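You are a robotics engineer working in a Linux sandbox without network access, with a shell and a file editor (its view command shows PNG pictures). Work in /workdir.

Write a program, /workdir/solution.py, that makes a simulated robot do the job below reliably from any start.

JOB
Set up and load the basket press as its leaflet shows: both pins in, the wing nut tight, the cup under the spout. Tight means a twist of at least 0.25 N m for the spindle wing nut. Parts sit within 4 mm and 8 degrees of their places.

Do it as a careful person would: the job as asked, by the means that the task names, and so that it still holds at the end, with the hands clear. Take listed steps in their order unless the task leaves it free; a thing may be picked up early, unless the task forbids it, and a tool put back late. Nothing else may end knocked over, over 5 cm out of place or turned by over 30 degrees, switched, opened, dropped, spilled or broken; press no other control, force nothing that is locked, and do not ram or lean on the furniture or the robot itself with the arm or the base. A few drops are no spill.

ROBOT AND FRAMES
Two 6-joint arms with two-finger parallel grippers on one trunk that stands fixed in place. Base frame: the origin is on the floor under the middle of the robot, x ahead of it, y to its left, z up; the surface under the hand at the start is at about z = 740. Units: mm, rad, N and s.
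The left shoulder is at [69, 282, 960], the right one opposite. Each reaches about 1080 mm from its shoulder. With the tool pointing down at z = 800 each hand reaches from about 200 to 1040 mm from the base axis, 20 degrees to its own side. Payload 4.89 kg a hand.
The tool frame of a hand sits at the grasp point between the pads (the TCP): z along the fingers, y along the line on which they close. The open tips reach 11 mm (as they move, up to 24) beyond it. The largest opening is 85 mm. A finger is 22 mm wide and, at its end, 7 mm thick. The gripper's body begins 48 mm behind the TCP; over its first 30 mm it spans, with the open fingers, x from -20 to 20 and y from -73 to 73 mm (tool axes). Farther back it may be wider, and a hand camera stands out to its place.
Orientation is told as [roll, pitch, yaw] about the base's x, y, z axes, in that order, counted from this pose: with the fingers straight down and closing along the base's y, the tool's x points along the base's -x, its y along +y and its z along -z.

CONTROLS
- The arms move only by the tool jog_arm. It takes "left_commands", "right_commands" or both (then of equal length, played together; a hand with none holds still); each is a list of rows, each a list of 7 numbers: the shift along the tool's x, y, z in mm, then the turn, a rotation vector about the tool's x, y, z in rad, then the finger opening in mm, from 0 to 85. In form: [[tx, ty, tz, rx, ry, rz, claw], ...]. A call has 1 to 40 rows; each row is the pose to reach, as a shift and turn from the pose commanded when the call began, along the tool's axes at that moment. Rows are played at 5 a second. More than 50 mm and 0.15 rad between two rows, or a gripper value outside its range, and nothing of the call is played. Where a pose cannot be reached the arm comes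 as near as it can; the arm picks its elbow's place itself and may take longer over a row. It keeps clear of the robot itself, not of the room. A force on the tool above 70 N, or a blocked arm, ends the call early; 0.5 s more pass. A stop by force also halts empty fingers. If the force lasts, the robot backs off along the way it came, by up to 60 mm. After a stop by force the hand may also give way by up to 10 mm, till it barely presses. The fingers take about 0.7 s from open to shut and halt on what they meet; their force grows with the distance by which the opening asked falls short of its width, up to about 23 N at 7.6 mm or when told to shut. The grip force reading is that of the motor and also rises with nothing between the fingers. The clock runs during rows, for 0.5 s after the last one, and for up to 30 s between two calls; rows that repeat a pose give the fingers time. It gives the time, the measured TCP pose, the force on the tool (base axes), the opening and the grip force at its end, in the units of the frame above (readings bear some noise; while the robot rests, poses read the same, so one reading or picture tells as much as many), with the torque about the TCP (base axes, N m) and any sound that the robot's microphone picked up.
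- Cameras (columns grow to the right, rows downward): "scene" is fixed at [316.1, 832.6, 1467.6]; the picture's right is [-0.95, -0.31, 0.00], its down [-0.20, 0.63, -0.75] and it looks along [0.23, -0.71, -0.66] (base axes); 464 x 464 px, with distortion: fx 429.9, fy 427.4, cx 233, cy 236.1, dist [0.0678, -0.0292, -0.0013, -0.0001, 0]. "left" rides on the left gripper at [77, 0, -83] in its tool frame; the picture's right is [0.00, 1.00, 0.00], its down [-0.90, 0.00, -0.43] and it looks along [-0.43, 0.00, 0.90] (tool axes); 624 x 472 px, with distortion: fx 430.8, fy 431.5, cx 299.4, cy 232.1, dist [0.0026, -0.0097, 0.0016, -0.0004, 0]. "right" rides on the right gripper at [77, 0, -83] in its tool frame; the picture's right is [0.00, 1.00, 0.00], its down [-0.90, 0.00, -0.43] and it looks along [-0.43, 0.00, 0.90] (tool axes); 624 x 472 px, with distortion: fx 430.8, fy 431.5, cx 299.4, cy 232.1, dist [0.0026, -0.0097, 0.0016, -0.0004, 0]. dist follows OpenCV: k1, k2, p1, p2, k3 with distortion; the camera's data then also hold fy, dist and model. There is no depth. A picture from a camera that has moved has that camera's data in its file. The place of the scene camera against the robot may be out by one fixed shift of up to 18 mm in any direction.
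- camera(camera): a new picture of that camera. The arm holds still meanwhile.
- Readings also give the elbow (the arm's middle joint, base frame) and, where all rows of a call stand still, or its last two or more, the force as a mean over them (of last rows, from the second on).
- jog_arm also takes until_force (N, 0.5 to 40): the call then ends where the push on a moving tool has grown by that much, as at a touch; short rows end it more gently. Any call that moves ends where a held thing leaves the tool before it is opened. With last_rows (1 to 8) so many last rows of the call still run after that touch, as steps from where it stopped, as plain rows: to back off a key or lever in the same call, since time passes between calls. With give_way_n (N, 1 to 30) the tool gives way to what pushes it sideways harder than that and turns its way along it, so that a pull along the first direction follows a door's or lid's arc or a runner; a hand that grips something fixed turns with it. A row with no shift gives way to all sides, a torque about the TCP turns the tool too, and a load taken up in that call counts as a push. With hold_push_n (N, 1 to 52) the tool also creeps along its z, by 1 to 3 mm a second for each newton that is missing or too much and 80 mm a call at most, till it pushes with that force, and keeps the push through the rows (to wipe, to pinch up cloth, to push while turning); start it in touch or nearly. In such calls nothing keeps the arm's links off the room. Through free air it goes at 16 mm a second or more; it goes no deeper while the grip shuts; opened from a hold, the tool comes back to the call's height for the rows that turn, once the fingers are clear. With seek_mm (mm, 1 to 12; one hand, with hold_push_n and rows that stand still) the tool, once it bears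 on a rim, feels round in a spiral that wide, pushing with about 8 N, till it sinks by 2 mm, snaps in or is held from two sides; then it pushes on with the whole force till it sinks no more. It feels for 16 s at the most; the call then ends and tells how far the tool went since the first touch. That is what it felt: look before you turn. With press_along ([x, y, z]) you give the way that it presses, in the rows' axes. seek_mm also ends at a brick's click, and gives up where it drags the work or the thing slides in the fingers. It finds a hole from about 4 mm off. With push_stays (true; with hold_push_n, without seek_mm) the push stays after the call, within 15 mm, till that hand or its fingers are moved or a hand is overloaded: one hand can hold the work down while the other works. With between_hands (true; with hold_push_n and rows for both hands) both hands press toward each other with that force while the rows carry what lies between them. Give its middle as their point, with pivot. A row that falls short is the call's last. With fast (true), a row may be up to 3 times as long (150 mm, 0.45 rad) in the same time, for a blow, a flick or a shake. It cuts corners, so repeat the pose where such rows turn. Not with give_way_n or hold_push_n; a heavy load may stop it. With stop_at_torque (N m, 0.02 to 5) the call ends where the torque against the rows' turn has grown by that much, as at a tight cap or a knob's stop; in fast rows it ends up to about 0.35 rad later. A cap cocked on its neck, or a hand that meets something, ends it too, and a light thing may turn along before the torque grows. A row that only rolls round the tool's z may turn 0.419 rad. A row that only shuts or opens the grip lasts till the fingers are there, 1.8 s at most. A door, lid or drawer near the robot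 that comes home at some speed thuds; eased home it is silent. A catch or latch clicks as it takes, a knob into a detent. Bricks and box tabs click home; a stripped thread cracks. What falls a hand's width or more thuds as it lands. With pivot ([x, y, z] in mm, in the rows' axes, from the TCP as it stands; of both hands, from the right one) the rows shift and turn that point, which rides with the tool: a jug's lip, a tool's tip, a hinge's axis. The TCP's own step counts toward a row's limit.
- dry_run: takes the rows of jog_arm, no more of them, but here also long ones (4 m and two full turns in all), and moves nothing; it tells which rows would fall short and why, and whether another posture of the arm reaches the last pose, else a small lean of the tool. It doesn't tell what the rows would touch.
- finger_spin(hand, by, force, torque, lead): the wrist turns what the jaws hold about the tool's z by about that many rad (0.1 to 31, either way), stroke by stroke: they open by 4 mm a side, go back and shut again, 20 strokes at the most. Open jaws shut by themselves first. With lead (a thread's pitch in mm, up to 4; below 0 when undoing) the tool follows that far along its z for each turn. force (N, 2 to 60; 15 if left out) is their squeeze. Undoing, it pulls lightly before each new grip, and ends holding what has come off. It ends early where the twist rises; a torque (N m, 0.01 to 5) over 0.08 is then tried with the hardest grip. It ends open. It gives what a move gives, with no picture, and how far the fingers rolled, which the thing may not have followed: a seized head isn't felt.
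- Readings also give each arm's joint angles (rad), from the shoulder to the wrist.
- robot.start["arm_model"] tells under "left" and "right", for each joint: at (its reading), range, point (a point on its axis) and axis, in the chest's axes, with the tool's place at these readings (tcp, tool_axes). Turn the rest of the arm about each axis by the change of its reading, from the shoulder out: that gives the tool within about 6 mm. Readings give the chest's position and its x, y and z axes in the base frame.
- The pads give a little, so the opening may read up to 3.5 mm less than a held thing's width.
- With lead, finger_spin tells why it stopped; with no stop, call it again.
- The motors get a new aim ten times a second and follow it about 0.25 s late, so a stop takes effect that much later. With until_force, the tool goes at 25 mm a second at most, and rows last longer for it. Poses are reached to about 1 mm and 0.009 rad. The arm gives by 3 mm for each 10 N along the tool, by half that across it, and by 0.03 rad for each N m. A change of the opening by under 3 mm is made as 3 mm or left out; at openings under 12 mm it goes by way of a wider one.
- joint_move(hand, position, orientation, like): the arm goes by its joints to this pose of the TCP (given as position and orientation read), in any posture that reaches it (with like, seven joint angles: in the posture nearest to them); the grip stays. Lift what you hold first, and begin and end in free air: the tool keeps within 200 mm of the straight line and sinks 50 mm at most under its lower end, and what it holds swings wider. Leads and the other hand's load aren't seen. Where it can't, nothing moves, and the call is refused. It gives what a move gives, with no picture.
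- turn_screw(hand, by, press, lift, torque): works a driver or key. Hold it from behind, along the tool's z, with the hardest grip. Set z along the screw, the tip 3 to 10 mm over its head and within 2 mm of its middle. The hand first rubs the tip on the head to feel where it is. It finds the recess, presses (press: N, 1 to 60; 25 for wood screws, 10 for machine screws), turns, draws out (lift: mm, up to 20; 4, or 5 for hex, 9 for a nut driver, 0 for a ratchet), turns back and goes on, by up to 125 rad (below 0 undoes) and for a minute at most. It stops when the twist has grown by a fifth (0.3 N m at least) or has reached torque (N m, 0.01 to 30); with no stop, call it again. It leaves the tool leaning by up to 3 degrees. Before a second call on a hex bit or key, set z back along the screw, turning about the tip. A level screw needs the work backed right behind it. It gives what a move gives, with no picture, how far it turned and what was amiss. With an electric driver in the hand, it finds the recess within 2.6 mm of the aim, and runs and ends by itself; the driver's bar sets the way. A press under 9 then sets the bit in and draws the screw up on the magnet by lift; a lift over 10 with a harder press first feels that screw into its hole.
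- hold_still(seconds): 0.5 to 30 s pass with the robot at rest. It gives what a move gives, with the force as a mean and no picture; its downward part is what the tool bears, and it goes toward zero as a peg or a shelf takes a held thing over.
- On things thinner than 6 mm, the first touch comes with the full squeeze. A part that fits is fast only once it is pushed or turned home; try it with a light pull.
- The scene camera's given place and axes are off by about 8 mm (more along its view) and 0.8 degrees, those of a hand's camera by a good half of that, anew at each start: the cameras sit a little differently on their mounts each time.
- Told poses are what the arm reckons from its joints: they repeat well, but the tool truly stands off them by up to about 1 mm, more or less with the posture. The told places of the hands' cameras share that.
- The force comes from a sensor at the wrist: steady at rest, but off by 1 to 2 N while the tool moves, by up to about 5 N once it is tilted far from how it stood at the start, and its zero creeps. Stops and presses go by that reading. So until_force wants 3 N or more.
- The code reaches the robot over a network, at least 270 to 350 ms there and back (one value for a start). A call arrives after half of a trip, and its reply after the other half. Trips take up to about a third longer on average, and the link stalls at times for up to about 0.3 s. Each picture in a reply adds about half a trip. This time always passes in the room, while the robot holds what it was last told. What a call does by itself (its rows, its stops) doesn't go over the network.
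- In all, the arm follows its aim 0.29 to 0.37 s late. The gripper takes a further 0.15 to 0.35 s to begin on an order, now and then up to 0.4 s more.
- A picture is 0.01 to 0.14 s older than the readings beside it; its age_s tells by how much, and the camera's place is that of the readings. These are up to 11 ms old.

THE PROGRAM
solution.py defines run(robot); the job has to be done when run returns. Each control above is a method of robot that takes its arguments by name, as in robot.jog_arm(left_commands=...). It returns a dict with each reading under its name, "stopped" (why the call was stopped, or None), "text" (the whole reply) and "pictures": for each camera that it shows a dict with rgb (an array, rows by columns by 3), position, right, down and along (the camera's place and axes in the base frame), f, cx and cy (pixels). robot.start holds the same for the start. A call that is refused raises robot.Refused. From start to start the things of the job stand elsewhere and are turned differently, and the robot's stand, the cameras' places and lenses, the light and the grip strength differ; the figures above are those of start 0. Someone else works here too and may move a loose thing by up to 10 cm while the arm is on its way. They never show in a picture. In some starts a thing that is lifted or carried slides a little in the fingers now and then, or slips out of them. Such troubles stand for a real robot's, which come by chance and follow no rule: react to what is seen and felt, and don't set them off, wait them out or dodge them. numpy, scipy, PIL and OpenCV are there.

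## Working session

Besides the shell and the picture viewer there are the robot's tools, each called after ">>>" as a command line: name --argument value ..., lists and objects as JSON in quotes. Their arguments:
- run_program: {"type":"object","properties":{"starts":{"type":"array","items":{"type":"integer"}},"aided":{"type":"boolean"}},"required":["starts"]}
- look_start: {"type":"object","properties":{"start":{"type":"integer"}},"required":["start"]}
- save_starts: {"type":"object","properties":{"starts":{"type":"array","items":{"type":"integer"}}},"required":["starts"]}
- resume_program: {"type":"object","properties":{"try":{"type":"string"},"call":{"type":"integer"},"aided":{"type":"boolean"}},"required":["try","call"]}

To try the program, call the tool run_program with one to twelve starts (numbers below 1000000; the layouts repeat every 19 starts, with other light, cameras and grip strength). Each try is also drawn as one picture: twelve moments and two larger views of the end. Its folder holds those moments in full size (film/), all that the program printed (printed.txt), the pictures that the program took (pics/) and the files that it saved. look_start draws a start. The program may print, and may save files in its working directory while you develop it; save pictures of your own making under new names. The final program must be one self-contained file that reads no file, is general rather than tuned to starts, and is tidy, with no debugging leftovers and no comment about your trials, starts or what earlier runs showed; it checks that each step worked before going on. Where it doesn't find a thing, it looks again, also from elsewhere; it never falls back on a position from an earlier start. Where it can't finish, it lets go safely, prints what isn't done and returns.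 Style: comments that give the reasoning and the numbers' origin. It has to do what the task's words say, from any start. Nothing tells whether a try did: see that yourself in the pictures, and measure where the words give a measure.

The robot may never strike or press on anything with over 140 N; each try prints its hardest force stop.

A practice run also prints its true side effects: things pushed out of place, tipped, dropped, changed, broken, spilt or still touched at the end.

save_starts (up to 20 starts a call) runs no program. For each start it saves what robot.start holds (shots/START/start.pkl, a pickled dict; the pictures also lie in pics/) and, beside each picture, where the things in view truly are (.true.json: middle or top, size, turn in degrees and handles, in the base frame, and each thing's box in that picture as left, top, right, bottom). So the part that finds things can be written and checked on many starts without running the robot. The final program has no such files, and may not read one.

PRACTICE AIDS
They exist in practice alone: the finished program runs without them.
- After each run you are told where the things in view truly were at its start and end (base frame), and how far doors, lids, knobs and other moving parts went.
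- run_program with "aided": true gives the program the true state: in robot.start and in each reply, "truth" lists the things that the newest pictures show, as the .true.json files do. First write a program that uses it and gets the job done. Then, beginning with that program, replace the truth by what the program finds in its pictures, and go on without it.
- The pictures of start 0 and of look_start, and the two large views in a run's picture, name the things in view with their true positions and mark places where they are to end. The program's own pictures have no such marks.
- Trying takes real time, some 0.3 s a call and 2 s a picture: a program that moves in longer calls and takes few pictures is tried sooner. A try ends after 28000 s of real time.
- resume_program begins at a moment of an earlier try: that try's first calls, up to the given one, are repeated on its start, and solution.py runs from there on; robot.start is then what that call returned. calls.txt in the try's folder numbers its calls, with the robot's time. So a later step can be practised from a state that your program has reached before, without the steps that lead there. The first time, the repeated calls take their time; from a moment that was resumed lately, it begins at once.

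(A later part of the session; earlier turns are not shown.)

```bash
cd /workdir && cat src/g_arm.py
```

```text
# --------------------------------------------------------------------------------------
# Moving: what stands in the way, and arms that go round it.
# --------------------------------------------------------------------------------------
FAR = 40.0  # clearances are only worked out up to this
TRAVEL_MARGIN = 15.0


class Trouble(Exception):
    """A step did not work out; the caller may try it another way."""


class Stuck(Exception):
    """The job cannot go on."""


class Surprise(Trouble):
    """The hand felt something else than it should have, near a point."""

    def __init__(self, point, message):
        super().__init__(message)
        self.point = point


class Lost(Surprise):
    """A thing is no longer where it was thought to be."""

    def __init__(self, thing, message):
        super().__init__(thing.middle, message)
        self.thing = thing


class Thing:
    """Something on the table, with the pose at which it was last seen or left."""

    def __init__(self, shape, T, kind=None, margin=0.0):
        self.shape, self.pose, self.kind, self.margin = shape, T, kind, margin
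        self.place = None  # the place in the press that it fills

    @property
    def middle(self):
        return apply(self.pose, self.shape.middle)

    def balls(self):
        points = self.shape.points[::len(self.shape.points) // 200 + 1]
        return np.c_[points, np.zeros(len(points))]


def moved(T, balls):
    return np.c_[apply(T, balls[:, :3]), balls[:, 3]]


def ball_gap(a, b):
    return (cdist(a[:, :3], b[:, :3]) - a[:, 3:] - b[:, 3]).min()


class World:
    def __init__(self, table):
        self.table = table
        self.unseen = 290.0  # till the table is surveyed, anything may stand a leaflet high on it
        self.things, self.press = [], None
        self.floor_plan = None  # places on the table, and the room that clutter leaves round each
        self.failed = []  # the grasps that did not work

    def bare_room(self, points):
        """How far points are from the table's edge and from all on it that is not of the kit."""
        places, room = self.floor_plan
        cells = (points[:, :2] - places[0, 0, :2]) / (places[1, 1, :2] - places[0, 0, :2])
        return ndimage.map_coordinates(room, cells.T, order=0)

    def headroom(self, balls):
        """The least height of the balls over the table, and over what may lie on it unseen."""
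        over = balls[:, 0] > 200  # the shoulders stay behind this, and no part lies there
        return min((balls[over, 2] - balls[over, 3]).min(initial=np.inf) - self.table - self.unseen, FAR)

    def clearance(self, balls, ignore=()):
        """The least distance of the balls from the things on the table."""
        points, radii = balls[:, :3], balls[:, 3]
        least = FAR
        for thing in self.things:
            if thing not in ignore:
                near = np.linalg.norm(points - thing.middle, axis=1) - radii < thing.shape.radius + FAR
                if near.any():
                    distance = thing.shape.distance(apply(inv(thing.pose), points[near]))
                    least = min(least, (distance - radii[near]).min() - thing.margin)
        return least

    def bulk(self, ignore=()):
        return [(thing.shape, thing.pose) for thing in self.things if thing not in ignore]


class Arm:
    def __init__(self, robot, side, world):
        self.robot, self.side, self.world = robot, side, world
        self.outward = 1 if side == "left" else -1
        chest = pose(robot.start["chest position"])
        chest[:3, :3] = np.array(robot.start["chest axes"]).T
        self.kinematics = Kinematics(robot.start["arm_model"][side], chest, self.outward)
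        self.lens, self.other = Lens(), None
        self.held, self.hold, self.grasp = None, None, None  # hold: its pose in the tool's frame
        self.note(robot.start)
        self.told_aim, self.asked_opening = self.told, WIDE  # what was last commanded
        self.mount = inv(self.told) @ View(robot.start["pictures"][side], self.lens, self.screws).told

    # ---- readings and pictures
    def note(self, reply):
        def reading(name):
            return np.array(reply[f"{self.side}_{name}"], float)

        self.told = pose(reading("position"), Rotation.from_euler("xyz", reading("orientation")).as_rotvec()) @ TOOL_DOWN
        self.joints = reading("joint angles")[[0, 1, 3, 4, 5, 6]]
        self.screws = self.kinematics.screws(self.joints)
        self.force, self.torque = reading("force"), reading("wrist_torque")
        self.opening, self.squeeze = float(reading("opening")), float(reading("grasp_force"))
        self.stopped = reply["stopped"]
        if self.held:
            self.held.pose = self.tool @ self.hold

    @property
    def tool(self):
        return self.lens.correction(self.screws) @ self.told

    @property
    def aim(self):
        return self.lens.correction(self.screws) @ self.told_aim

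    def fingers(self):
        return [(FINGER, self.tool @ T) for T in finger_poses(min(self.opening, WIDE))]

    def look(self):
        picture = self.robot.camera(camera=self.side)["pictures"][self.side]
        return View(picture, self.lens, self.screws, self.fingers() + self.other.fingers())

    def aimed(self, target, distance, heading=0.0, slant=0.0):
        """The tool pose from which the camera sees the target, slanting by that much toward heading."""
        camera = flat(*target, heading) @ pose(turn=(0, -slant, 0)) @ TOOL_DOWN @ flat(z=-distance, yaw=np.pi / 2)
        return camera @ inv(self.mount @ self.lens.offset)

    def downward(self):
        """The way down, along the tool's axes."""
        return [float(-part) for part in self.aim[2, :3]]

    # ---- plain moves
    def send(self, poses, opening=None, **options):
        """Play tool poses as rows; returns why it stopped early, if it did."""
        if opening is not None:
            self.asked_opening = float(np.clip(opening, 0, WIDE))
        poses = list(poses)
        while poses:
            rows = []
            while poses and len(rows) < 40:
                step = inv(self.aim) @ poses[0]
                if rows and np.linalg.norm(turn_of(step)) > 3.1416:  # a rotation vector wraps at pi
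                    break
                rows.append([*map(float, step[:3, 3]), *map(float, turn_of(step)), self.asked_opening])
                last = self.told_aim @ pose(rows[-1][:3], rows[-1][3:6])
                poses.pop(0)
            reply = self.robot.jog_arm(**{f"{self.side}_commands": rows}, **options)
            self.note(reply)
            self.other.note(reply)
            self.told_aim = self.told if self.stopped or "hold_push_n" in options else last
            if self.held and self.opening < self.grasp.width / 2:
                thing, self.held = self.held, None
                raise Lost(thing, f"the {thing.kind.name} slipped out of the fingers")
            if self.stopped:
                break
        return self.stopped

    def line(self, goal, step=25.0, opening=None, **options):
        return self.send(steps(self.aim, goal, step), opening, **options)

    def rise(self, *heights):
        """Go straight up through these heights, one row each."""
        self.send([shifted(self.aim, height * UP) for height in heights])

    def grip(self, opening):
        self.send([self.aim] * 2, opening)

    # ---- planned moves
    def body(self, joints):
        """The arm and its hand as balls, for the other arm to keep off."""
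        hand = moved(self.kinematics.tool(joints), gripper_balls(round(self.opening)))
        return np.vstack([*self.kinematics.balls(joints), hand[::2]])

    def clearance(self, path, gripper):
        """The least clearance along a list of joint angles: from things and arms, and from the table."""
        other, balls, least = self.other.body(self.other.joints), [], FAR
        for joints in path:
            wrist, links = self.kinematics.balls(joints)
            hand = moved(self.kinematics.tool(joints), gripper)
            balls.append(np.vstack([hand, wrist, links]))
            least = min(least, ball_gap(hand[hand[:, 3] > 8], links), ball_gap(balls[-1], other))
        balls = np.vstack(balls)
        return np.array([min(least, self.world.clearance(balls, [self.held])), self.world.headroom(balls)])

    def room(self, T, opening, ignore=()):
        """The clearance at one tool pose, as if the other arm were away; the tips may near the table."""
        world, joints = self.world, self.kinematics.solve(T, slack=0.12)
        hand = moved(T, gripper_balls(round(opening)))
        if joints is None or hand[:, 2].min() < world.table + 0.4:
            return -np.inf
        wrist, links = self.kinematics.balls(joints)
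        bulky = hand[hand[:, 3] > 8]
        return min(ball_gap(bulky, links) - 10, world.headroom(np.vstack([bulky, wrist, links])),
                   world.clearance(np.vstack([hand, wrist, links]), ignore))

    def sweep(self, start, end, step, turn):
        """Joint angles from start to end, so close that the tool moves by step and turn at most."""
        tools = [self.kinematics.tool(joints) for joints in np.linspace(start, end, 7)]
        count = 6 * max(max(d / step, a / turn) for d, a in map(gap, tools, tools[1:]))
        return np.linspace(start, end, int(count) + 2)

    def route(self, goal, opening):
        """A short chain of joint angles to the goal that keeps clear of everything."""
        solve = self.kinematics.solve
        gripper = gripper_balls(round(self.opening))
        if self.held:
            gripper = np.vstack([gripper, moved(self.hold, self.held.balls())])
        elif abs(opening - self.opening) > 5:
            gripper = np.vstack([gripper, gripper_balls(round(opening))])
        ends = [self.joints, solve(goal, slack=0.0)]
        if ends[1] is None:
            raise Trouble("a pose lies out of reach")
        # A leg that begins or ends in a tight place may stay as tight.
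        margins = [np.minimum(TRAVEL_MARGIN, self.clearance([end], gripper) - 1) for end in ends]
        if margins[1].min() < -5:
            raise Trouble("a pose is not clear")
        nodes, blocked, free = list(ends), set(), set()
        rng = np.random.default_rng(1)
        for scatter in (0, 0.15, 0.3, 0.5):
            # Waypoints: raised, and where the reach gives out drawn in toward the shoulder.
            for share, rise in itertools.product((0, 0.5, 1), (50, 110, 180, 260, 340)):
                T = self.kinematics.tool(ends[0] + share * (ends[1] - ends[0]) + rng.normal(size=6) * scatter)
                back = unit((self.kinematics.base - T[:3, 3]) * (1, 1, 0))
                options = (solve(shifted(T, rise * UP + pull * back)) for pull in (0, 60, 130, 220))
                joints = next((option for option in options if option is not None), None)
                if joints is not None and self.clearance([joints], gripper).min() > TRAVEL_MARGIN:
                    nodes.append(joints)
            places = np.array([self.kinematics.tool(joints)[:3, 3] for joints in nodes])
            costs = cdist(places, places) + 60 * cdist(nodes, nodes) + 30
            if margins[0][1] < 0:  # a hand that is down among unseen things leaves upward
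                blocked |= {(0, k) for k in np.flatnonzero(unit(places - places[0])[:, 2] < 0.6)}
            while chain := cheapest_chain(costs, blocked):
                for leg in zip(chain, chain[1:]):
                    if leg not in free:
                        margin = np.min([(TRAVEL_MARGIN,) * 2] + [margins[k] for k in leg if k < 2], axis=0)
                        path = self.sweep(nodes[leg[0]], nodes[leg[1]], 15, 0.12)
                        if (self.clearance(path, gripper) < margin).any():
                            blocked.add(leg)
                            break
                        free.add(leg)
                else:
                    return [nodes[k] for k in chain]
        raise Trouble("no clear way")

    def travel(self, goal, opening=None):
        # Rows count from the commanded pose, which is not told after a stop. In free air the
        # reading stands for it.
        self.told_aim = self.told
        opening = self.asked_opening if opening is None else opening
        chain = self.route(goal, opening)
        step = 30 if self.held else 45  # a row may be 50 mm and 0.15 rad
        path = np.vstack([self.sweep(a, b, step, 0.13)[1:] for a, b in zip(chain, chain[1:])])
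        poses = [self.aim] + [self.kinematics.tool(joints) for joints in path]
        # Ease in and out.
        poses = [between(poses[0], poses[1], 0.35)] + poses[1:-1] + [between(poses[-2], goal, 0.7), goal, goal]
        self.send(poses, opening)
        if self.stopped or gap(self.tool, goal)[0] > 12:
            raise Trouble(f"the {self.side} arm did not get there ({self.stopped})")
        self.told_aim = self.told


def cheapest_chain(costs, blocked):
    """Dijkstra from node 0 to node 1, leaving out the blocked legs."""
    queue, done = [(0.0, (0,))], set()
    while queue:
        cost, chain = heapq.heappop(queue)
        here = chain[-1]
        if here == 1:
            return chain
        if here not in done:
            done.add(here)
            for there in range(len(costs)):
                if there not in done and (here, there) not in blocked:
                    heapq.heappush(queue, (cost + costs[here, there], chain + (there,)))
    return None
```

```bash
cd /workdir && cat src/h_plan.py
```

```text
# --------------------------------------------------------------------------------------
# Planning: where each part goes, the ways to hold it, and the choice among them.
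# --------------------------------------------------------------------------------------
HOVER = 85.0  # from this far behind a grasp, the part lies in the middle of the hand's picture
LEANS = np.radians([0, 12, -12, 24, -24, 36, -36, 48, -48])


class Grasp:
    """A way to hold a part: the tool's pose in the part's frame, and the width between the pads."""

    def __init__(self, tool, width, play, cost):
        self.tool, self.width, self.cost = tool, width, cost
        self.opening = min(WIDE, width + 2 * play)  # on the way to the part
        self.release = min(self.opening, width + 7)


def pinches(spot, axis, width, bite, cost=0.0, leans=LEANS, play=6.0, down=-UP):
    """Grasps from above that close on a spot along an axis, leaning about that axis.

    The pads' lowest corner ends bite mm under the spot; a leaning pad meets the spot near that
    corner. Spot, axis and the way down are given in the part's frame.
    """
    frame = pose(spot)
    across = unit(np.cross(axis, down))
    frame[:3, :3] = np.c_[across, axis, np.cross(across, axis)]
    grasps = []
    for lean in leans:
        aside = 9.6 * np.sin(lean)
        depth = (bite - (11 - abs(aside)) * abs(np.sin(lean))) / np.cos(lean)
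        tool = frame @ pose(turn=(0, lean, 0)) @ pose((aside, 0, depth - tip_reach(width)))
        grasps += [Grasp(tool @ flat(yaw=flip), width, play, cost + 1.5 * lean ** 2) for flip in (0, np.pi)]
    return grasps


ROUND = [level(k * np.pi / 12) for k in range(12)]
STAVE_GAPS = {k: level(k * np.pi / 10) for k in range(-4, 5)}

# The grasps with which upright parts go into the press.
# A half is held by its wall, at a gap between two staves, so that each pad lies on both.
HALF_GRASPS = [grasp for k in range(-3, 4) for bite, cost in ((12, 0), (6, 0.5))
               for grasp in pinches(56.3 * STAVE_GAPS[k] + (HALF_HEIGHT - 9) * UP, STAVE_GAPS[k],
                                    7.5, bite, cost + 0.06 * k * k, LEANS[:7], play=7)]
GRASPS = {
    BLACK_HALF: HALF_GRASPS,
    SILVER_HALF: HALF_GRASPS,
    # Bags and boards are held across, beside the notch, where the inner finger clears the spindle.
    MASH_BAG: [grasp for y in (-26, -22, 22, 26)
               for grasp in pinches((24.5, y, BAG_HEIGHT - 12), X, 46, 9, 0.1 * (abs(y) - 22), play=8)],
    HALF_MOON: [grasp for y in (-26, -22, 22, 26) for grasp in pinches((25, y, 8), X, 48, 6, 0.1 * (abs(y) - 22))],
    PRESS_BLOCK: pinches((0, 0, 15), X, 73.4, 7) + [
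        grasp for x in (-24, 0, 24) for grasp in pinches((x, 0, 16), Y, 21.4, 8, 0.3 + abs(x) / 50)],
    THRUST_PLATE: [grasp for axis in ROUND for grasp in pinches((0, 0, 16), axis, 32, 5.5)],
    WING_NUT: pinches((0, 0, 13), Y, 28.4, 8) + pinches((0, 0, 14), X, 59.2, 7, 0.5),
    # Held near the pads' edge, the cup goes under the spout with 7 mm more room for the hand.
    MUST_CUP: [grasp for axis in ROUND for grasp in pinches((0, 0, 30), axis, 47, 8)] + [
        grasp for axis in ROUND for side in (-7, 7)
        for grasp in pinches(30 * UP + side * np.cross(UP, axis), axis, 47, 10, 1.5, leans=(0.08 * np.sign(side),))],
    # A pin lies flat and has to stand: the hand's leans before and after add up to a right angle.
    BASKET_PIN: pinches((0, 0, 10), Y, 14, 5.5, down=X,
                        leans=np.radians([0, 10, -10, 20, -20, 27, -27, 34, -34, 45, -45, 54, -54])),
}

# All the lines on which a part can be pinched at all, as (spot, axis, width): for one that is
# hemmed in or has fallen over.
HALF_LINES = ([(56.3 * axis + z * UP, axis, 7.5) for axis in STAVE_GAPS.values() for z in (7, 36, 65)]
              + [(56.3 * axis + 36 * UP, UP, 71.6) for axis in STAVE_GAPS.values()])
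LINES = {
    BLACK_HALF: HALF_LINES,
    SILVER_HALF: HALF_LINES,
    MASH_BAG: [((24.5, y, z), X, 48) for y in (-22, 0, 22) for z in (13, 26, 39)]
    + [((x, y, 26), UP, BAG_HEIGHT) for x, y in ((16, 0), (34, 0), (22, -25), (22, 25))],
    HALF_MOON: [((25, y, 7), level(turn), 50) for y in (-12, 0, 12) for turn in (-0.3, 0, 0.3)]
    + [((x, y, 7), UP, BOARD_HEIGHT) for x, y in ((17, 0), (40, 0), (12, -30), (12, 30))],
    PRESS_BLOCK: [((0, 0, 13), X, 73.4)] + [((x, 0, 13), axis, width) for x in (-28, 0, 28)
                                            for axis, width in ((Y, 21.4), (UP, BLOCK_HEIGHT))],
    THRUST_PLATE: [((0, 0, z), axis, width) for axis in ROUND for z, width in ((16, 32), (4.5, 67.8))]
    + [(side * 28 * axis + 4 * UP, UP, 8.2) for axis in ROUND[::2] for side in (-1, 1)],
    WING_NUT: [((0, 0, 11), axis, 28.4) for axis in ROUND[4:9]] + [((0, 0, 14), X, 59.2), ((0, 0, 11), UP, 22)]
    + [((x, 0, 14), Y, 7.6) for x in (-27, 27)],
    MUST_CUP: [((0, 0, z), axis, width) for axis in ROUND for z, width in ((12, 44), (30, 47))] + [((0, 0, 21), UP, 41.5)],
    BASKET_PIN: [((0, 0, z), level(np.pi / 2 + turn), width) for turn in (-0.2, 0, 0.2)
                 for z, width in ((22, 14), (10, 14), (-2, 14), (-14, 5.8), (-26, 5.8))]
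    + [((0, y, -7), UP, PIN_SHAFT + PIN_HEAD) for y in (-6, 0, 6)],
}


def spare_grasps(thing, table):
    """Grasps on all of a thing's lines that are level enough as it lies now."""
    down, grasps = -thing.pose[2, :3], []
    for (spot, axis, width), play in itertools.product(LINES[thing.kind], (5.5, 3.2)):
        slope = abs(down @ axis)
        # The lower finger's outer edge stays 1.3 mm over the table.
        room = apply(thing.pose, spot)[2] - table - 1.3 - (width / 2 + play + 7) * slope
        for bite in {min(room, 9.0), min(room, 4.0)}:
            if slope < 0.6 and bite > 1.5:
                grasps += pinches(spot, axis, width, bite, 0.1 * (15 - bite - play) + slope, play=play, down=down)
    return grasps


class Place:
    """Where a part belongs, in the press's frame.

    mouth: the height from which on the part has to be well lined up.
    above: the height from which it comes straight down.
    drop: the fingers do not fit into the basket beside this part, so they let go at its rim.
    entry: the part comes down that far to the side of its place and then moves in.
    thread: the part is let go that far above its place, and then screwed down.
    """

    def __init__(self, name, kind, T, mouth, above=SPINDLE_TOP + 18, drop=False, entry=(0, 0, 0), thread=0.0):
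        self.name, self.kind, self.pose, self.mouth, self.above = name, kind, T, mouth, above
        self.drop, self.entry, self.thread = drop, np.array(entry, float), thread
        self.free_turn = kind is BASKET_PIN or kind is WING_NUT or not kind.repeats
        count = 24 if self.free_turn else kind.repeats
        self.variants = [T @ flat(z=thread, yaw=2 * np.pi * k / count) for k in range(count)]
        self.thing, self.done = None, False

    def error(self, T):
        """How far the middle of a part at T is from its place (mm), and how far it is turned (rad)."""
        D, middle = inv(self.pose) @ T, self.kind.shape.middle
        turn = 0.0 if self.free_turn else wrap(yaw_of(D), 2 * np.pi / self.kind.repeats)
        return np.linalg.norm(apply(D, middle) - middle), np.hypot(turn, tilt_of(D))


BOARD_LEVEL = FLOOR + BAG_HEIGHT
BLOCK_LEVEL = BOARD_LEVEL + BOARD_HEIGHT
PLATE_LEVEL = BLOCK_LEVEL + BLOCK_HEIGHT
NUT_LEVEL = PLATE_LEVEL + PLATE_HEIGHT
FIRST_TURN = 1.5  # the nut is turned this far onto the thread before it is let go


def leaflet():
    """The leaflet's steps in their order. The back of the press is its side away from the spout."""
    sides = (("back", 0), ("front", np.pi))
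    return [
        Place("black-hooped half", BLACK_HALF, flat(z=FLOOR), FLOOR + 3),
        # The halves meet with hardly a gap, and the tray leaves 8 mm round them.
        Place("silver-hooped half", SILVER_HALF, flat(z=FLOOR, yaw=np.pi), FLOOR + 3, entry=(-4, 0, 0)),
        *(Place(f"{name} pin", BASKET_PIN, flat(0, y, FLOOR + SILVER_LUG_TOP), FLOOR + SILVER_LUG_TOP)
          for name, y in (("first", -POST_Y), ("second", POST_Y))),
        *(Place(f"{name} mash bag", MASH_BAG, flat(z=FLOOR, yaw=yaw), RIM, drop=True) for name, yaw in sides),
        *(Place(f"{name} board", HALF_MOON, flat(z=BOARD_LEVEL, yaw=yaw), RIM, drop=True) for name, yaw in sides),
        *(Place(f"{name} block", PRESS_BLOCK, flat(0, y, BLOCK_LEVEL), RIM) for name, y in (("first", 20), ("second", -20))),
        Place("thrust plate", THRUST_PLATE, flat(z=PLATE_LEVEL), SPINDLE_TOP),
        Place("wing nut", WING_NUT, flat(z=NUT_LEVEL), SPINDLE_TOP, thread=SPINDLE_TOP - 4 - NUT_LEVEL),
        # The spout overhangs the cup's rim by 9 mm.
        Place("cup", MUST_CUP, flat(CUP_X, 0, CUP_LEVEL), CUP_LEVEL, above=82, entry=(-15, 0, 0))]


def tightness(room):
    """What a clearance costs: nothing from 8 mm on, and under 1 mm it will not do."""
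    return np.inf if room < 1 else max(0.0, 8 - room) ** 2 / 16


def strain(arm, T):
    """What a posture costs: a nearly straight elbow or a wrist near its end leaves no way to correct."""
    joints = arm.kinematics.solve(T, slack=0.12)
    if joints is None:
        return np.inf
    return 2 * max(0.0, 0.7 - joints[2]) + max(0.0, abs(joints[5]) - 2.4) + max(0.0, abs(joints[4] - np.pi / 2) - 0.7)


def slant_of(T):
    """How far the z axis of a tool or camera is from pointing straight down."""
    return np.pi - tilt_of(T)


def taking_cost(arm, thing, grasp):
    """The cost of taking a thing where it lies."""
    tool = thing.pose @ grasp.tool
    cost = strain(arm, tool) + 2 * max(0.0, slant_of(tool @ arm.mount) - 0.5) ** 2  # steep views measure best
    cost += 2 * arm.world.failed.count(grasp)
    for T, opening, ignore in ((tool, grasp.opening, ()), (tool, grasp.width, (thing,)),
                               (tool @ flat(z=-25), grasp.opening, ()), (tool @ flat(z=-55), grasp.opening, ()),
                               (tool @ flat(z=-HOVER), WIDE, ()), (shifted(tool, 40 * UP), grasp.width, (thing,)),
                               (shifted(tool, 100 * UP), grasp.width, (thing,))):
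        if cost < np.inf:
            cost += tightness(arm.room(T, opening, ignore) + 3 * (T is not tool))
    return cost


def release_pose(world, place, target, hold, width):
    """The pose at which a part is let go that lies at hold in the tool's frame."""
    if place is None or not place.drop:
        return target
    tips = apply(target @ inv(hold), gripper_balls(round(width))[:, :3])[:, 2].min()
    return shifted(target, max(0.0, world.press.pose[2, 3] + RIM + 1.5 - tips) * UP)


def giving_cost(arm, thing, grasp, target, place=None):
    """The cost of bringing a thing down to a pose, in the press or on the table."""
    world = arm.world
    tool = release_pose(world, place, target, inv(grasp.tool), grasp.width) @ grasp.tool
    ignore = [thing]
    if place and place.drop:
        ignore += [other for other in world.things if other.place and other.kind in HALVES]
    rise = max(60.0, world.table + place.above + 2 - target[2, 3]) if place else 100.0
    cost = strain(arm, tool) + 0.03 * (tool[2, 3] - (target @ grasp.tool)[2, 3])
    stations = [shifted(tool, height * UP) for height in (0, 25, rise)]
    if place and place.kind is BASKET_PIN:
        # From some 28 degrees off the pin's axis the camera sees the point past the head, and
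        # sees it shift against the hole whichever way.
        sight = unit((tool @ arm.mount)[:3, 3] - target[:3, 3])
        cost += 8 * (np.arccos(sight[2]) - 0.5) ** 2
    if place and place.entry.any():
        stations += [shifted(T, world.press.pose[:3, :3] @ place.entry) for T in stations]
    if place and place.thread:
        stations += [target @ flat(z=z, yaw=-turn) @ grasp.tool
                  for z, turn in ((0, FIRST_TURN / 2), (0, FIRST_TURN), (60, FIRST_TURN))]
    for T in stations:
        if cost < np.inf:
            cost += tightness(arm.room(T, grasp.release, ignore) + 3 * (T[2, 3] > tool[2, 3] + 1))
    return cost


def fingertips(spots):
    """Tool poses in which the shut fingertips bear on one of these spots from above, upright or leaning."""
    return [flat(*spot, heading) @ TOOL_DOWN @ pose(turn=(0, lean, 0)) @ pose((11 * np.sign(lean), 0, -tip_reach(0)))
            for spot in spots for heading in np.arange(24) * np.pi / 12 for lean in np.arange(-7, 8) * 0.13]


def touching_cost(arm, thing, T, shifts=()):
    """The cost of coming down on a thing with the shut fingertips, and of sliding it through some shifts."""
    cost = strain(arm, T)
    for shift in (0 * UP, 35 * UP, 70 * UP, *shifts):
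        if cost < np.inf:
            cost += tightness(arm.room(shifted(T, shift), 0, [thing]))
    return cost


def cheapest(options, best=(np.inf, None)):
    """The (cost, choice) that costs least, of (least cost, choice, function that gives the rest)."""
    for least, choice, rest in sorted(options, key=lambda option: option[0]):
        if least < best[0]:
            best = min(best, (least + rest(), choice), key=lambda pair: pair[0])
    return best


def usable(holds, cost_of):
    """The (cost, arm, grasp) that can be done, the cheapest first."""
    costs = [(grasp.cost + cost_of(arm, grasp), arm, grasp) for arm, grasp in holds]
    return sorted((entry for entry in costs if entry[0] < np.inf), key=lambda entry: entry[0])


def hands_apart(first, second):
    """Whether a second hand can come to a part that the first one holds, and the first one leave."""
    stations = [(0, first.opening, 0, second.opening), (0, first.width, 0, second.width),
                (0, first.width, 25, second.opening), (0, first.width, 50, WIDE), (0, first.width, HOVER, WIDE),
                (25, first.opening, 0, second.width), (50, first.opening, 0, second.width)]
    # The fingers' points lie 5 mm apart, so less than that may already be a touch.
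    return all(ball_gap(moved(first.tool @ flat(z=-back), gripper_balls(round(opening))),
                        moved(second.tool @ flat(z=-away), gripper_balls(round(other)))) > 6
               for back, opening, away, other in stations)


def meeting_pose(giver, thing, first, second):
    """A pose of the thing in the air at which both arms can hold it, or None."""
    taker = giver.other

    def rest(T):
        stations = [(giver, T @ first.tool @ flat(z=-back)) for back in (0, 60)]
        stations += [(taker, T @ second.tool @ flat(z=-back)) for back in (0, HOVER)]
        if min(arm.room(tool, WIDE, [thing]) for arm, tool in stations) < 20:
            return np.inf
        joints = [arm.kinematics.solve(tool) for arm, tool in stations]
        near = min(ball_gap(np.vstack(giver.kinematics.balls(joints[0])), taker.body(joints[2])),
                   ball_gap(np.vstack(taker.kinematics.balls(joints[2])), giver.body(joints[0])))
        return 0.0 if near > 25 else np.inf

    rng = np.random.default_rng(2)
    poses = [pose(rng.uniform((420, -200, 180), (700, 200, 400)) + giver.world.table * UP, turn)
             for turn in Rotation.random(1500, 3).as_rotvec()]
    return cheapest((strain(giver, T @ first.tool) + strain(taker, T @ second.tool) + slant_of(T @ second.tool) / 4,
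                     T, functools.partial(rest, T)) for T in poses)[1]


class Plans:
    """The ways to get a thing to a place or nearer to it. Each gives its (cost, details)."""

    def __init__(self, arms, thing, place, spots):
        self.arms, self.thing, self.place, self.spots = arms, thing, place, spots
        self.world = arms[0].world
        self.targets = [self.world.press.pose @ variant for variant in place.variants]
        self.holds = list(itertools.product(arms, GRASPS[thing.kind]))

    def takings(self):
        spare = itertools.product(self.arms, spare_grasps(self.thing, self.world.table))
        return usable([*self.holds, *spare], lambda arm, grasp: taking_cost(arm, self.thing, grasp))

    def givings(self):
        return usable(self.holds, lambda arm, grasp: min(giving_cost(arm, self.thing, grasp, T, self.place)
                                                         for T in self.targets))

    def onward_cost(self, T, options):
        """What the cheapest of some (cost, arm, grasp) would cost if the thing lay at T."""
        start, self.thing.pose = self.thing.pose, T
        cost = cheapest((cost, arm, functools.partial(taking_cost, arm, self.thing, grasp))
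                        for cost, arm, grasp in options)[0]
        self.thing.pose = start
        return cost

    def direct(self):
        """In one go: (arm, grasp, target, place)."""
        thing, place, best = self.thing, self.place, (np.inf, None)
        for arm, grasp in sorted(self.holds, key=lambda hold: hold[1].cost):
            if grasp.cost < best[0]:
                cost = grasp.cost + taking_cost(arm, thing, grasp)
                best = cheapest(((cost, (arm, grasp, T, place), functools.partial(giving_cost, arm, thing, grasp, T, place))
                                 for T in self.targets), best)
        return best

    def way_round(self):
        """Lay it down upright where a direct move can follow: (arm, grasp, spot)."""
        firsts = [entry for entry in self.takings if slant_of(self.thing.kind.rest @ entry[2].tool) < 1.0]
        best = (np.inf, None)
        for T in self.spots if firsts and self.givings else ():
            cost, details = cheapest((cost, (arm, grasp, T), functools.partial(giving_cost, arm, self.thing, grasp, T))
                                     for cost, arm, grasp in firsts)
            if cost + self.givings[0][0] < best[0]:
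                best = min(best, (cost + self.onward_cost(T, self.givings), details), key=lambda pair: pair[0])
            if best[0] < firsts[0][0] + self.givings[0][0] + 1.5:
                break
        return best[0] + 0.5, best[1]

    def hand_over(self):
        """Set a fallen part upright by passing it to the other hand: (arm, grasp, other's grasp, pose)."""
        kind = self.thing.kind
        seconds = sorted((grasp for grasp in GRASPS[kind] if slant_of(kind.rest @ grasp.tool) < 0.5),
                         key=lambda grasp: grasp.cost)
        for cost, arm, first in [] if kind.upright(self.thing.pose) else self.takings[:60]:
            for second in itertools.islice((grasp for grasp in seconds if hands_apart(first, grasp)), 2):
                T = meeting_pose(arm, self.thing, first, second)
                if T is not None:
                    return cost + 6, (arm, first, second, T)
        return np.inf, None

    def drag(self):
        """Slide a low part under the shut fingertips to where it can be grasped: (arm, touch, shift)."""
        thing, world = self.thing, self.world
        top = apply(thing.pose, thing.shape.corners)[:, 2].max()
        if top > world.table + 30:  # a taller one would tip over
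            return np.inf, None
        # The tips may press anywhere well within its outline.
        spots = thing.middle + [(0, 0, 0), *(30 * level(k * np.pi / 6) for k in range(12))]
        spots = spots[(thing.shape.distance(apply(inv(thing.pose), spots)) < -4) | (np.arange(13) == 0)]
        starts = [(touching_cost(arm, thing, T) + slant_of(T), arm, T)
                  for T in fingertips([(x, y, top) for x, y, _ in spots]) for arm in self.arms]
        starts = [(cost, arm, T) for cost, arm, T in starts if cost < np.inf and arm.room(T @ flat(z=-HOVER), WIDE) > 3]
        holds = [(grasp.cost, arm, grasp) for arm, grasp in self.holds]
        for distance, heading in itertools.product((40, 80, 120, 160, 200), np.arange(24) * np.pi / 12):
            way = np.linspace(0, distance, distance // 20 + 1)[1:, None] * level(heading)
            swept = np.vstack([moved(shifted(thing.pose, shift), thing.balls()) for shift in way])
            if starts and world.clearance(swept, [thing]) > 8 and world.bare_room(swept[:, :3]).min() > 0:
                cost = self.onward_cost(shifted(thing.pose, way[-1]), holds)
                if cost < 3:
                    cost, details = cheapest((least, (arm, inv(thing.pose) @ T, way[-1]),
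                                              functools.partial(touching_cost, arm, thing, T, way))
                                             for least, arm, T in starts)
                    if details:
                        return cost + 8, details
        return np.inf, None
```

```bash
cd /workdir && cat src/i_bench.py
```

```text
# --------------------------------------------------------------------------------------
# Knowing the table: a survey with both hand cameras, and a fresh look before each grasp.
# --------------------------------------------------------------------------------------
AREA = np.array([(170, -700), (1200, 700)])  # all that the arms can reach of the table
STOCK = {SILVER_HALF: 1, BLACK_HALF: 1, MASH_BAG: 2, HALF_MOON: 2, THRUST_PLATE: 1, WING_NUT: 1,
         MUST_CUP: 1, BASKET_PIN: 2, PIN_HOLDER: 1, PRESS_BLOCK: 2}
SEEN = 0.3  # the least support of a fit to a part that is looked at closely


class Bench:
    """The two arms, and what they know of the table."""

    def __init__(self, robot):
        self.world = World(TABLE)
        self.arms = [Arm(robot, side, self.world) for side in ("left", "right")]
        self.arms[0].other, self.arms[1].other = self.arms[::-1]

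    def park(self, arm):
        aside = flat(340, arm.outward * 600, self.world.table + 400) @ TOOL_DOWN
        if not arm.held and gap(arm.tool, aside)[0] > 20:
            arm.travel(aside, WIDE)

    def visit(self, arm, T):
        """The view from a tool pose, in a list that is empty if the arm cannot get there."""
        try:
            self.park(arm.other)
            arm.travel(T, WIDE)
        except Trouble:
            return []
        return [arm.look()]

    def sweep_table(self, shift=0.0):
        """Views of the whole table from above; the hand turns between them, for the calibration."""
        views = []
        for arm in self.arms:
            for x, y, heading, slant in ((400, 450, 0.2, 0), (420, 130, -0.9, 0), (670, 110, 0.6, 0.1), (950, 120, -0.5, 0.5),
                                         (900, 450, 0.1, 0.4), (640, 520, 1.2, 0.2)):
                target = (x + shift, arm.outward * (y - shift), self.world.table)
                views += self.visit(arm, arm.aimed(target, 490, arm.outward * heading + shift / 100, slant))
        return views

    def look_round(self, arm, target, distance, count, slants=(-0.5, -0.15, 0.2, 0.55), start=None):
        """Views of a point from as different sides as the arm can reach, beginning near the pose start."""
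        def apart(A, B):
            return np.dot(gap(A @ arm.mount, B @ arm.mount), (1, 60))

        start = arm.tool if start is None else start
        easels = [(thing.shape, thing.pose) for thing in self.world.things if thing.shape is EASEL]
        options = [arm.aimed(target, distance, heading, slant)
                   for heading in np.arange(12) * np.pi / 6 for slant in slants]
        options = [T for T in options if arm.room(T, WIDE) > 20 and not any(
            shape.hides(apply(inv(U), [target]), (inv(U) @ T @ arm.mount)[:3, 3])[0] for shape, U in easels)]
        views, visited = [], []
        while options and len(views) < count:
            ranks = [-min(apart(T, U) for U in visited) if visited else apart(T, start) for T in options]
            visited.append(options.pop(int(np.argmin(ranks))))
            views += self.visit(arm, visited[-1])
        return views

    def look_at(self, target, distance, count):
        """Views of a point by the nearer arm, and by the other one as far as they are too few."""
        views = []
        for arm in sorted(self.arms, key=lambda arm: np.linalg.norm(target - arm.kinematics.base)):
            views += self.look_round(arm, target, distance, count - len(views))
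        return views

    def survey(self):
        """Find the press, set the cameras right on it, then find the easels and the parts."""
        world, views = self.world, []
        for shift in (0, 90, -70):
            views += self.sweep_table(shift)
            if not views:
                continue
            learn_wood(views, world.table)
            guesses = Chart(views, *AREA, world.table).matches(THE_PRESS, THE_PRESS.rests[0])[:1]
            if guesses:
                press = fit(PRESS, guesses[0], views, (5, 5, 0.01, 1e-5, 1e-5, 0.04))[0]
                press, support = calibrate(press, views, (6, 3, 1.5))
                if support > 0.5:
                    break
        else:
            raise Trouble("the press was not found")
        world.press = Thing(PRESS, press)
        world.things = [world.press]
        while len(world.things) < 5:
            T = Chart(views, *(AREA + ((0, -300), (100, 300))), world.table, world.bulk([world.press])).easel()
            if T is None:
                break
            world.things.append(Thing(EASEL, T, margin=3.0))
        with self.wary():
            for arm in self.arms[::-1]:  # only close views tell a camera's shift from its turn
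                views += self.look_round(arm, apply(press, (-30, 0, 70)), 235, 5)
        world.press.pose = calibrate(press, views, (4, 2, 1, 0))[0]
        world.table = world.press.pose[2, 3]
        chart = self.chart(views, *AREA)
        for kind in STOCK:
            finds = chart.find(kind, world.bulk(), kind.rests[:1])[:STOCK[kind]]
            world.things += [Thing(kind.shape, T, kind) for quality, T in finds if quality > kind.bar]
        world.floor_plan = chart.bare([thing for thing in world.things if thing.kind])
        with self.wary():
            self.track_down(chart)

    @contextlib.contextmanager
    def wary(self):
        """Keep the arms over the tallest loose part, as long as it is unsure what lies where."""
        self.world.unseen = HALF_HEIGHT + 10
        try:
            yield
        finally:
            self.world.unseen = 0.0

    def chart(self, views, low, high):
        easels = [(thing.shape, thing.pose) for thing in self.world.things if thing.shape is EASEL]
        return Chart(views, low, high, self.world.table, easels)

    def missing(self, kind):
        return STOCK[kind] - sum(thing.kind is kind for thing in self.world.things)

    def track_down(self, chart):
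        """Look closely at what may be a missing part, standing or fallen over."""
        world = self.world
        for kind in filter(self.missing, STOCK):
            leads = [(quality, apply(T, kind.shape.middle)) for quality, T in chart.find(kind, world.bulk(), kind.rests, 6)]
            # What has been there from the start is likelier to be clutter.
            leads = [(quality * (1 if world.bare_room(middle[None])[0] else 0.6), middle) for quality, middle in leads]
            for quality, middle in sorted(leads, key=lambda lead: -lead[0])[:3]:
                if self.missing(kind) and quality > 0.5 * kind.bar:
                    self.examine(kind, middle)

    def examine(self, kind, middle):
        """Add the part that close views show at a point, however it lies, if there is one."""
        world, views = self.world, self.look_at(middle, 230, 3)
        reach = kind.shape.radius + 40
        finds = self.chart(views, middle - reach, middle + reach).find(kind, world.bulk(), kind.rests, 4) if views else []
        for quality, T in finds[:1]:
            if quality > 0.85 * kind.bar:
                if not kind.upright(T):  # a fallen part rests only roughly as was assumed
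                    T = fit(kind.shape, T, views, (2, 2, 3, 0.15, 0.15, 0.08), world.bulk())[0]
                world.things.append(Thing(kind.shape, T, kind))

    def review(self, point):
        """Look round a point, where something may have been moved or have fallen."""
        world = self.world
        spot = np.array([*point[:2], world.table])
        with self.wary():
            views = self.look_at(spot, 420, 3)
            for thing in [thing for thing in world.things if thing.kind and not thing.place]:
                if sum(view.shows(thing.middle[None], world.bulk([thing]))[0] for view in views) > 1:
                    try:
                        self.see_again(thing, views)
                    except Lost:
                        world.things.remove(thing)
            if views:
                self.track_down(self.chart(views, spot - 280, spot + 280))

    def search(self, kind):
        """Look over the whole table for a loose part of a kind."""
        for shift in (60, -50):
            with self.wary():
                if views := self.sweep_table(shift):
                    self.track_down(self.chart(views, *AREA))
            if any(thing.kind is kind and not thing.place for thing in self.world.things):
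                return
        raise Stuck(f"a {kind.name} was not found")

    def see_again(self, thing, views):
        """Fit a loose thing anew."""
        kind, world = thing.kind, self.world
        axes, spread = flat(*thing.middle, yaw_of(thing.pose @ inv(kind.rest))), (3, 3, 0.1, 1e-5, 1e-5, 0.08)
        # Only two views tell how a fallen part leans, and whether a pin lies with one end raised.
        if len(views) > 1 and not kind.upright(thing.pose):
            spread = (3, 3, 1, 0.06, 0.06, 0.1)
        elif len(views) > 1 and kind is BASKET_PIN:
            spread = (3, 3, 1, 1e-5, 0.08, 0.1)
        T, support = fit(thing.shape, thing.pose, views, spread, world.bulk([thing]), axes)
        if support * kind.likeness([T], views, [view.open_pixels() for view in views])[0] ** 0.15 < SEEN:
            raise Lost(thing, f"the {kind.name} is not where it had been")
        thing.pose = shifted(T, max(0.0, world.table - apply(T, thing.shape.points)[:, 2].min()) * UP)

    def see_press(self, views):
        """The press as these views have it: this takes out what the arm is off by in this posture."""
        press = self.world.press
        T, support = fit(PRESS, press.pose, views, (0.4, 0.4, 0.2, 1e-5, 1e-5, 0.001), self.world.bulk([press]))
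        return T if support > 0.4 else press.pose

    def free_spots(self, thing, rest):
        """Poses on bare table, clear of all else, in which a thing can be laid down; near ones first."""
        world, centred = self.world, shifted(rest, -apply(rest, thing.shape.middle) * (1, 1, 0))
        reach = np.linalg.norm(apply(centred, thing.shape.corners)[:, :2], axis=1).max()
        places, room = (array[::10, ::10] for array in world.floor_plan)
        places = places[room > max(reach, 40)]  # the fingers need room as well
        middle = np.array([520, 0, world.table])  # both arms reach well here
        order = np.argsort(np.linalg.norm(places - middle, axis=1) + 0.3 * np.linalg.norm(places - thing.middle, axis=1))
        clear = (place for place in places[order] if world.clearance(np.array([(*place + 20 * UP, reach)]), [thing]) > 35)
        return [flat(*place, yaw) @ centred for place in itertools.islice(clear, 12) for yaw in np.arange(8) * np.pi / 4]
```

```bash
cd /workdir && sed -n 1,260p src/j_job.py
```

```text
# --------------------------------------------------------------------------------------
# The job: take each part, bring it to its place, and see that it sits there.
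# --------------------------------------------------------------------------------------
class Wrench:
    """A hand that works the nut from straight above, holding its hub between the wings."""
    PITCH = 2.0
    CLEAR = 68.0  # this opening passes round the wings
    TWIST = 0.6  # N m: the 0.25 that is asked for, and twice the reading's chatter on top

    def __init__(self, arm, nut):
        self.arm, self.nut, self.hold = arm, nut, GRASPS[WING_NUT][0].tool
        self.level, self.roll = NUT_LEVEL, 0.0  # the nut's height, and the wrist's last joint

    def tool_at(self, level, roll):
        arm = self.arm
        for turn in (0, np.pi):
            joints = arm.kinematics.solve(arm.world.press.pose @ flat(z=level, yaw=turn) @ self.hold)
            if joints is not None:
                return arm.kinematics.tool(np.r_[joints[:5], -arm.outward * roll])
        raise Trouble("the wing nut is out of reach")

    def room(self):
        try:
            return min(self.arm.room(self.tool_at(NUT_LEVEL + height, roll), self.CLEAR, [self.nut])
                       for height in (0, HOVER) for roll in np.arange(-1.6, 2.9, 0.4))
        except Trouble:
            return -np.inf

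    def rolled(self, end):
        """Rolls from the present one to end; a row that only rolls may take 0.419 rad."""
        return np.linspace(self.roll, end, int(abs(end - self.roll) / 0.4) + 2)[1:]

    def stroke(self):
        """Up to half a turn with the nut; tells whether the twist rose."""
        def level(roll):
            return max(self.level - (roll - self.roll) * self.PITCH / (2 * np.pi), NUT_LEVEL)

        arm = self.arm
        arm.grip(0)
        stopped = arm.send([self.tool_at(level(roll), roll) for roll in self.rolled(np.pi / 2)], stop_at_torque=0.12)
        reached = -arm.outward * arm.joints[5] if stopped else np.pi / 2
        self.level, self.roll = level(reached), reached
        return bool(stopped)

    def pull_tight(self):
        """Turn on in small steps, each held still for a steady reading; tells whether it got tight.

        The hub slips in the pads till the wings bear on the fingers, some 0.45 rad on.
        """
        arm, twists = self.arm, [0.0]
        while self.roll < 2.85 and min(twists[-2:]) < self.TWIST:
            self.roll += 0.05 if twists[-1] > self.TWIST / 2 else 0.1
            arm.send([self.tool_at(self.level, self.roll)] * 4)
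            twists.append(arm.torque[2])
        arm.grip(WIDE)
        arm.send([arm.aim] * 3)
        return min(twists[-2:]) - arm.torque[2] > 0.8 * self.TWIST

    def screw_down(self, seen):
        """Work the nut from where it is seen, in the press's frame; tells whether it got tight."""
        arm, press = self.arm, self.arm.world.press.pose
        self.level = max(seen[2, 3], NUT_LEVEL)
        self.roll = wrap(yaw_of(inv(self.tool_at(self.level, 0)) @ press @ seen @ self.hold), np.pi)
        arm.line(self.tool_at(self.level + 40, self.roll), opening=self.CLEAR)
        tight = False
        if not arm.line(self.tool_at(self.level, self.roll), step=5, until_force=6):
            for _ in range(int(2 * (self.level - NUT_LEVEL) / self.PITCH) + 5):
                if self.stroke():
                    tight = self.pull_tight()
                    break
                arm.grip(self.CLEAR)
                arm.send([self.tool_at(self.level, roll) for roll in self.rolled(-np.pi / 2)])
                self.roll = -np.pi / 2
        arm.rise(5, 15, 30, 45, 60)
        self.nut.pose = press @ flat(z=self.level)
        return tight


class Job(Bench):
    def __init__(self, robot):
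        super().__init__(robot)
        self.places = leaflet()

    # ---- taking and laying down
    def choose(self, place):
        """The move that brings a thing to a place or nearer to it: (method, thing, details)."""
        loose = [thing for thing in self.world.things if thing.kind is place.kind and thing.place in (None, place)]
        if not loose:
            self.search(place.kind)
            return self.choose(place)
        plans = [Plans(self.arms, thing, place, self.free_spots(thing, thing.kind.rest))
                 for thing in [thing for thing in loose if thing.place] or loose]
        least, move = np.inf, None
        for way, method, bound in ((Plans.direct, self.bring, 5), (Plans.way_round, self.move_over, np.inf),
                                   (Plans.hand_over, self.pass_over, np.inf), (Plans.drag, self.drag, np.inf)):
            for plan in plans:
                cost, details = way(plan)
                if cost < least:
                    least, move = cost, (method, plan.thing, details)
            if least < bound:
                return move
        raise Surprise(plans[0].thing.middle, f"no grasp was found for the {place.kind.name}")

    def approach(self, arm, thing, tool):
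        """Hover behind a tool pose, and see where the thing truly lies."""
        hover, views = tool @ flat(z=-HOVER), []
        if thing.kind is BASKET_PIN or slant_of(hover @ arm.mount) > 0.7 or not thing.kind.upright(thing.pose):
            views = self.look_round(arm, thing.middle, 190, 1, (-0.15, 0.2), hover)
        self.park(arm.other)
        arm.travel(hover, WIDE)
        views.append(arm.look())
        if thing.place:
            self.measure(thing.place, views)
        else:
            self.see_again(thing, views)

    def close_on(self, arm, thing, grasp):
        """From behind a grasp, go in and close the fingers."""
        tool = thing.pose @ grasp.tool
        arm.line(tool @ flat(z=-50), step=12, opening=grasp.opening)
        if arm.line(tool, step=5, until_force=6) and gap(arm.tool, tool)[0] > 2.5:
            arm.line(tool @ flat(z=-HOVER))
            raise Surprise(thing.middle, f"the fingers met something on the way to the {thing.kind.name}")
        arm.grip(0)
        if not grasp.width - 5 < arm.opening < grasp.width + 4:
            arm.grip(grasp.opening)
            arm.line(tool @ flat(z=-HOVER))
            raise Surprise(thing.middle, f"the {thing.kind.name} is not between the pads")
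        arm.held, arm.hold, arm.grasp = thing, inv(arm.tool) @ thing.pose, grasp

    def take(self, arm, thing, grasp):
        """Look at a thing once more, grasp it and lift it."""
        self.world.failed.append(grasp)
        self.approach(arm, thing, thing.pose @ grasp.tool)
        if taking_cost(arm, thing, grasp) == np.inf:
            raise Trouble(f"the {thing.kind.name} needs another grasp")
        self.close_on(arm, thing, grasp)
        self.world.failed.pop()
        height = 90
        if thing.place:
            height = max(height, self.world.table + thing.place.above - thing.pose[2, 3])
            arm.line(shifted(arm.aim, self.world.press.pose[:3, :3] @ thing.place.entry + UP), step=3)
            thing.place.thing = thing.place = None
        arm.rise(3, 8, 16, *np.linspace(28, height, int(height / 17)))
        self.see_hold(arm)

    def see_hold(self, arm):
        """Take a picture and fit the held thing in it; returns the view.

        Its distance from the camera hardly shows and is kept as it was. If it is seen to have
        slid or swung between the pads, it has gone the way that its weight pulls it.
        """
        thing, view = arm.held, arm.look()
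        pads = arm.tool @ flat(z=tip_reach(arm.opening) - 8)
        sight = unit(pads[:3, 3] - view.eye)

        def fitted(way, spread):
            x, _, z = way @ pads[:3, :3]
            return fit(thing.shape, thing.pose, [view], spread, axes=pads @ pose(turn=(0, np.arctan2(x, z), 0)))

        still = fitted(sight, (0.8, 0.8, 0.05, 0.015, 0.03, 0.02))
        slid = fitted(-UP, (0.6, 0.8, 6, 0.03, 0.25, 0.05))
        shown = abs((apply(slid[0], thing.shape.middle) - thing.middle) @ np.cross(sight, pads[:3, 1]))
        changed = shown > 1.8 and slid[1] > still[1] - 0.03 or gap(slid[0], still[0])[1] > 0.05 and slid[1] > still[1] + 0.08
        T, support = slid if changed or still[1] < SEEN else still
        if support < SEEN:
            raise Trouble(f"the {thing.kind.name} does not lie in the fingers as it should")
        arm.hold, thing.pose = inv(arm.tool) @ T, T
        return view

    def best_target(self, arm, targets, place=None):
        """The target to which the held thing is best brought, as it lies in the fingers now."""
        grasp = copy.copy(arm.grasp)
        grasp.tool = inv(arm.hold)
        target = cheapest((0.002 * rank, T, functools.partial(giving_cost, arm, arm.held, grasp, T, place))
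                          for rank, T in enumerate(targets))[1]
        if target is None:
            raise Trouble(f"the {arm.held.kind.name} cannot be set down as it is held")
        return target

    def touch_down(self, arm, tool, force=4):
        """Lower the held thing till it stands; returns how much higher than planned that was."""
        arm.line(shifted(tool, -4 * UP), step=2, until_force=force)
        return arm.tool[2, 3] - tool[2, 3]

    def let_go(self, arm, height=60):
        arm.held = None
        arm.grip(arm.grasp.release)
        arm.rise(4, 10, *np.linspace(20, height, int(height / 25) + 1))

    def lay_down(self, arm, target):
        """Set the held thing down on the table."""
        thing = arm.held
        self.park(arm.other)
        arm.travel(shifted(target, 80 * UP) @ inv(arm.hold))
        with contextlib.suppress(Trouble):  # if it cannot be seen, the touch tells the height
            self.see_hold(arm)
        if not arm.line(shifted(target, 12 * UP) @ inv(arm.hold), step=5, until_force=6):
            self.touch_down(arm, target @ inv(arm.hold))
        self.let_go(arm)
        thing.pose = target

    def put_aside(self, arm):
        """Stand the held thing on bare table, or else lay it down there as the hand has it."""
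        thing = arm.held
        try:
            target = self.best_target(arm, self.free_spots(thing, thing.kind.rest))
        except Trouble:
            rest = TOOL_DOWN @ arm.hold
            lowest = min(apply(rest, thing.shape.corners)[:, 2].min(), -tip_reach(arm.opening) - 2)
            self.lay_down(arm, self.best_target(arm, self.free_spots(thing, shifted(rest, -lowest * UP))))
            raise Lost(thing, f"the {thing.kind.name} could not be stood upright") from None
        self.lay_down(arm, target)

    # ---- moves that make a thing easier to take
    def move_over(self, thing, arm, grasp, spot):
        self.take(arm, thing, grasp)
        self.lay_down(arm, self.best_target(arm, [spot] + self.free_spots(thing, thing.kind.rest)))

    def pass_over(self, thing, giver, first, second, meeting):
        """Take a fallen thing, and pass it to the other hand, which stands it on the table."""
        taker = giver.other
        self.take(giver, thing, first)
        giver.travel(meeting @ inv(giver.hold))
        with contextlib.suppress(Trouble):  # the second camera gives another chance
            self.see_hold(giver)
        taker.travel(thing.pose @ second.tool @ flat(z=-HOVER), WIDE)
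        T, support = fit(thing.shape, thing.pose, [giver.look(), taker.look()], (2, 2, 2, 0.05, 0.05, 0.05))
        if support < SEEN:
            raise Trouble(f"the {thing.kind.name} is not seen between the hands")
        giver.hold, thing.pose = inv(giver.tool) @ T, T
        self.close_on(taker, thing, second)
        giver.held = None
        giver.grip(first.opening)
        giver.line(giver.aim @ flat(z=-60), step=10)
        self.put_aside(taker)

    def slide(self, arm, thing, tool, shift):
        """From above, put the shut fingertips on a thing and slide it.

        Pressing with 6 N, their rubber holds better than the thing's underside does.
        """
        arm.travel(shifted(tool, 70 * UP), 0)
        if arm.line(shifted(tool, -5 * UP), step=4, until_force=4) and arm.tool[2, 3] < tool[2, 3] + 8:
            start = arm.aim
            rows = steps(start, shifted(start, shift), max(0.7, np.linalg.norm(shift) / 30))
            arm.send([start] * 3 + rows + rows[-1:] * 3, hold_push_n=6, press_along=arm.downward())
            thing.pose = shifted(thing.pose, (arm.tool - start)[:3, 3] * (1, 1, 0))
        arm.rise(3, 8, 20, 45, 70)

    def drag(self, thing, arm, touch, shift):
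        self.approach(arm, thing, thing.pose @ touch)
        self.slide(arm, thing, thing.pose @ touch, shift)
        self.review(thing.middle)

    # ---- setting in
    def set_in(self, arm, place, target):
        """Bring the held thing to its place and let go of it there; returns the tool's pose there."""
        world, thing = self.world, arm.held
        targets = sorted((world.press.pose @ variant for variant in place.variants), key=lambda T: gap(T, target)[1])
```

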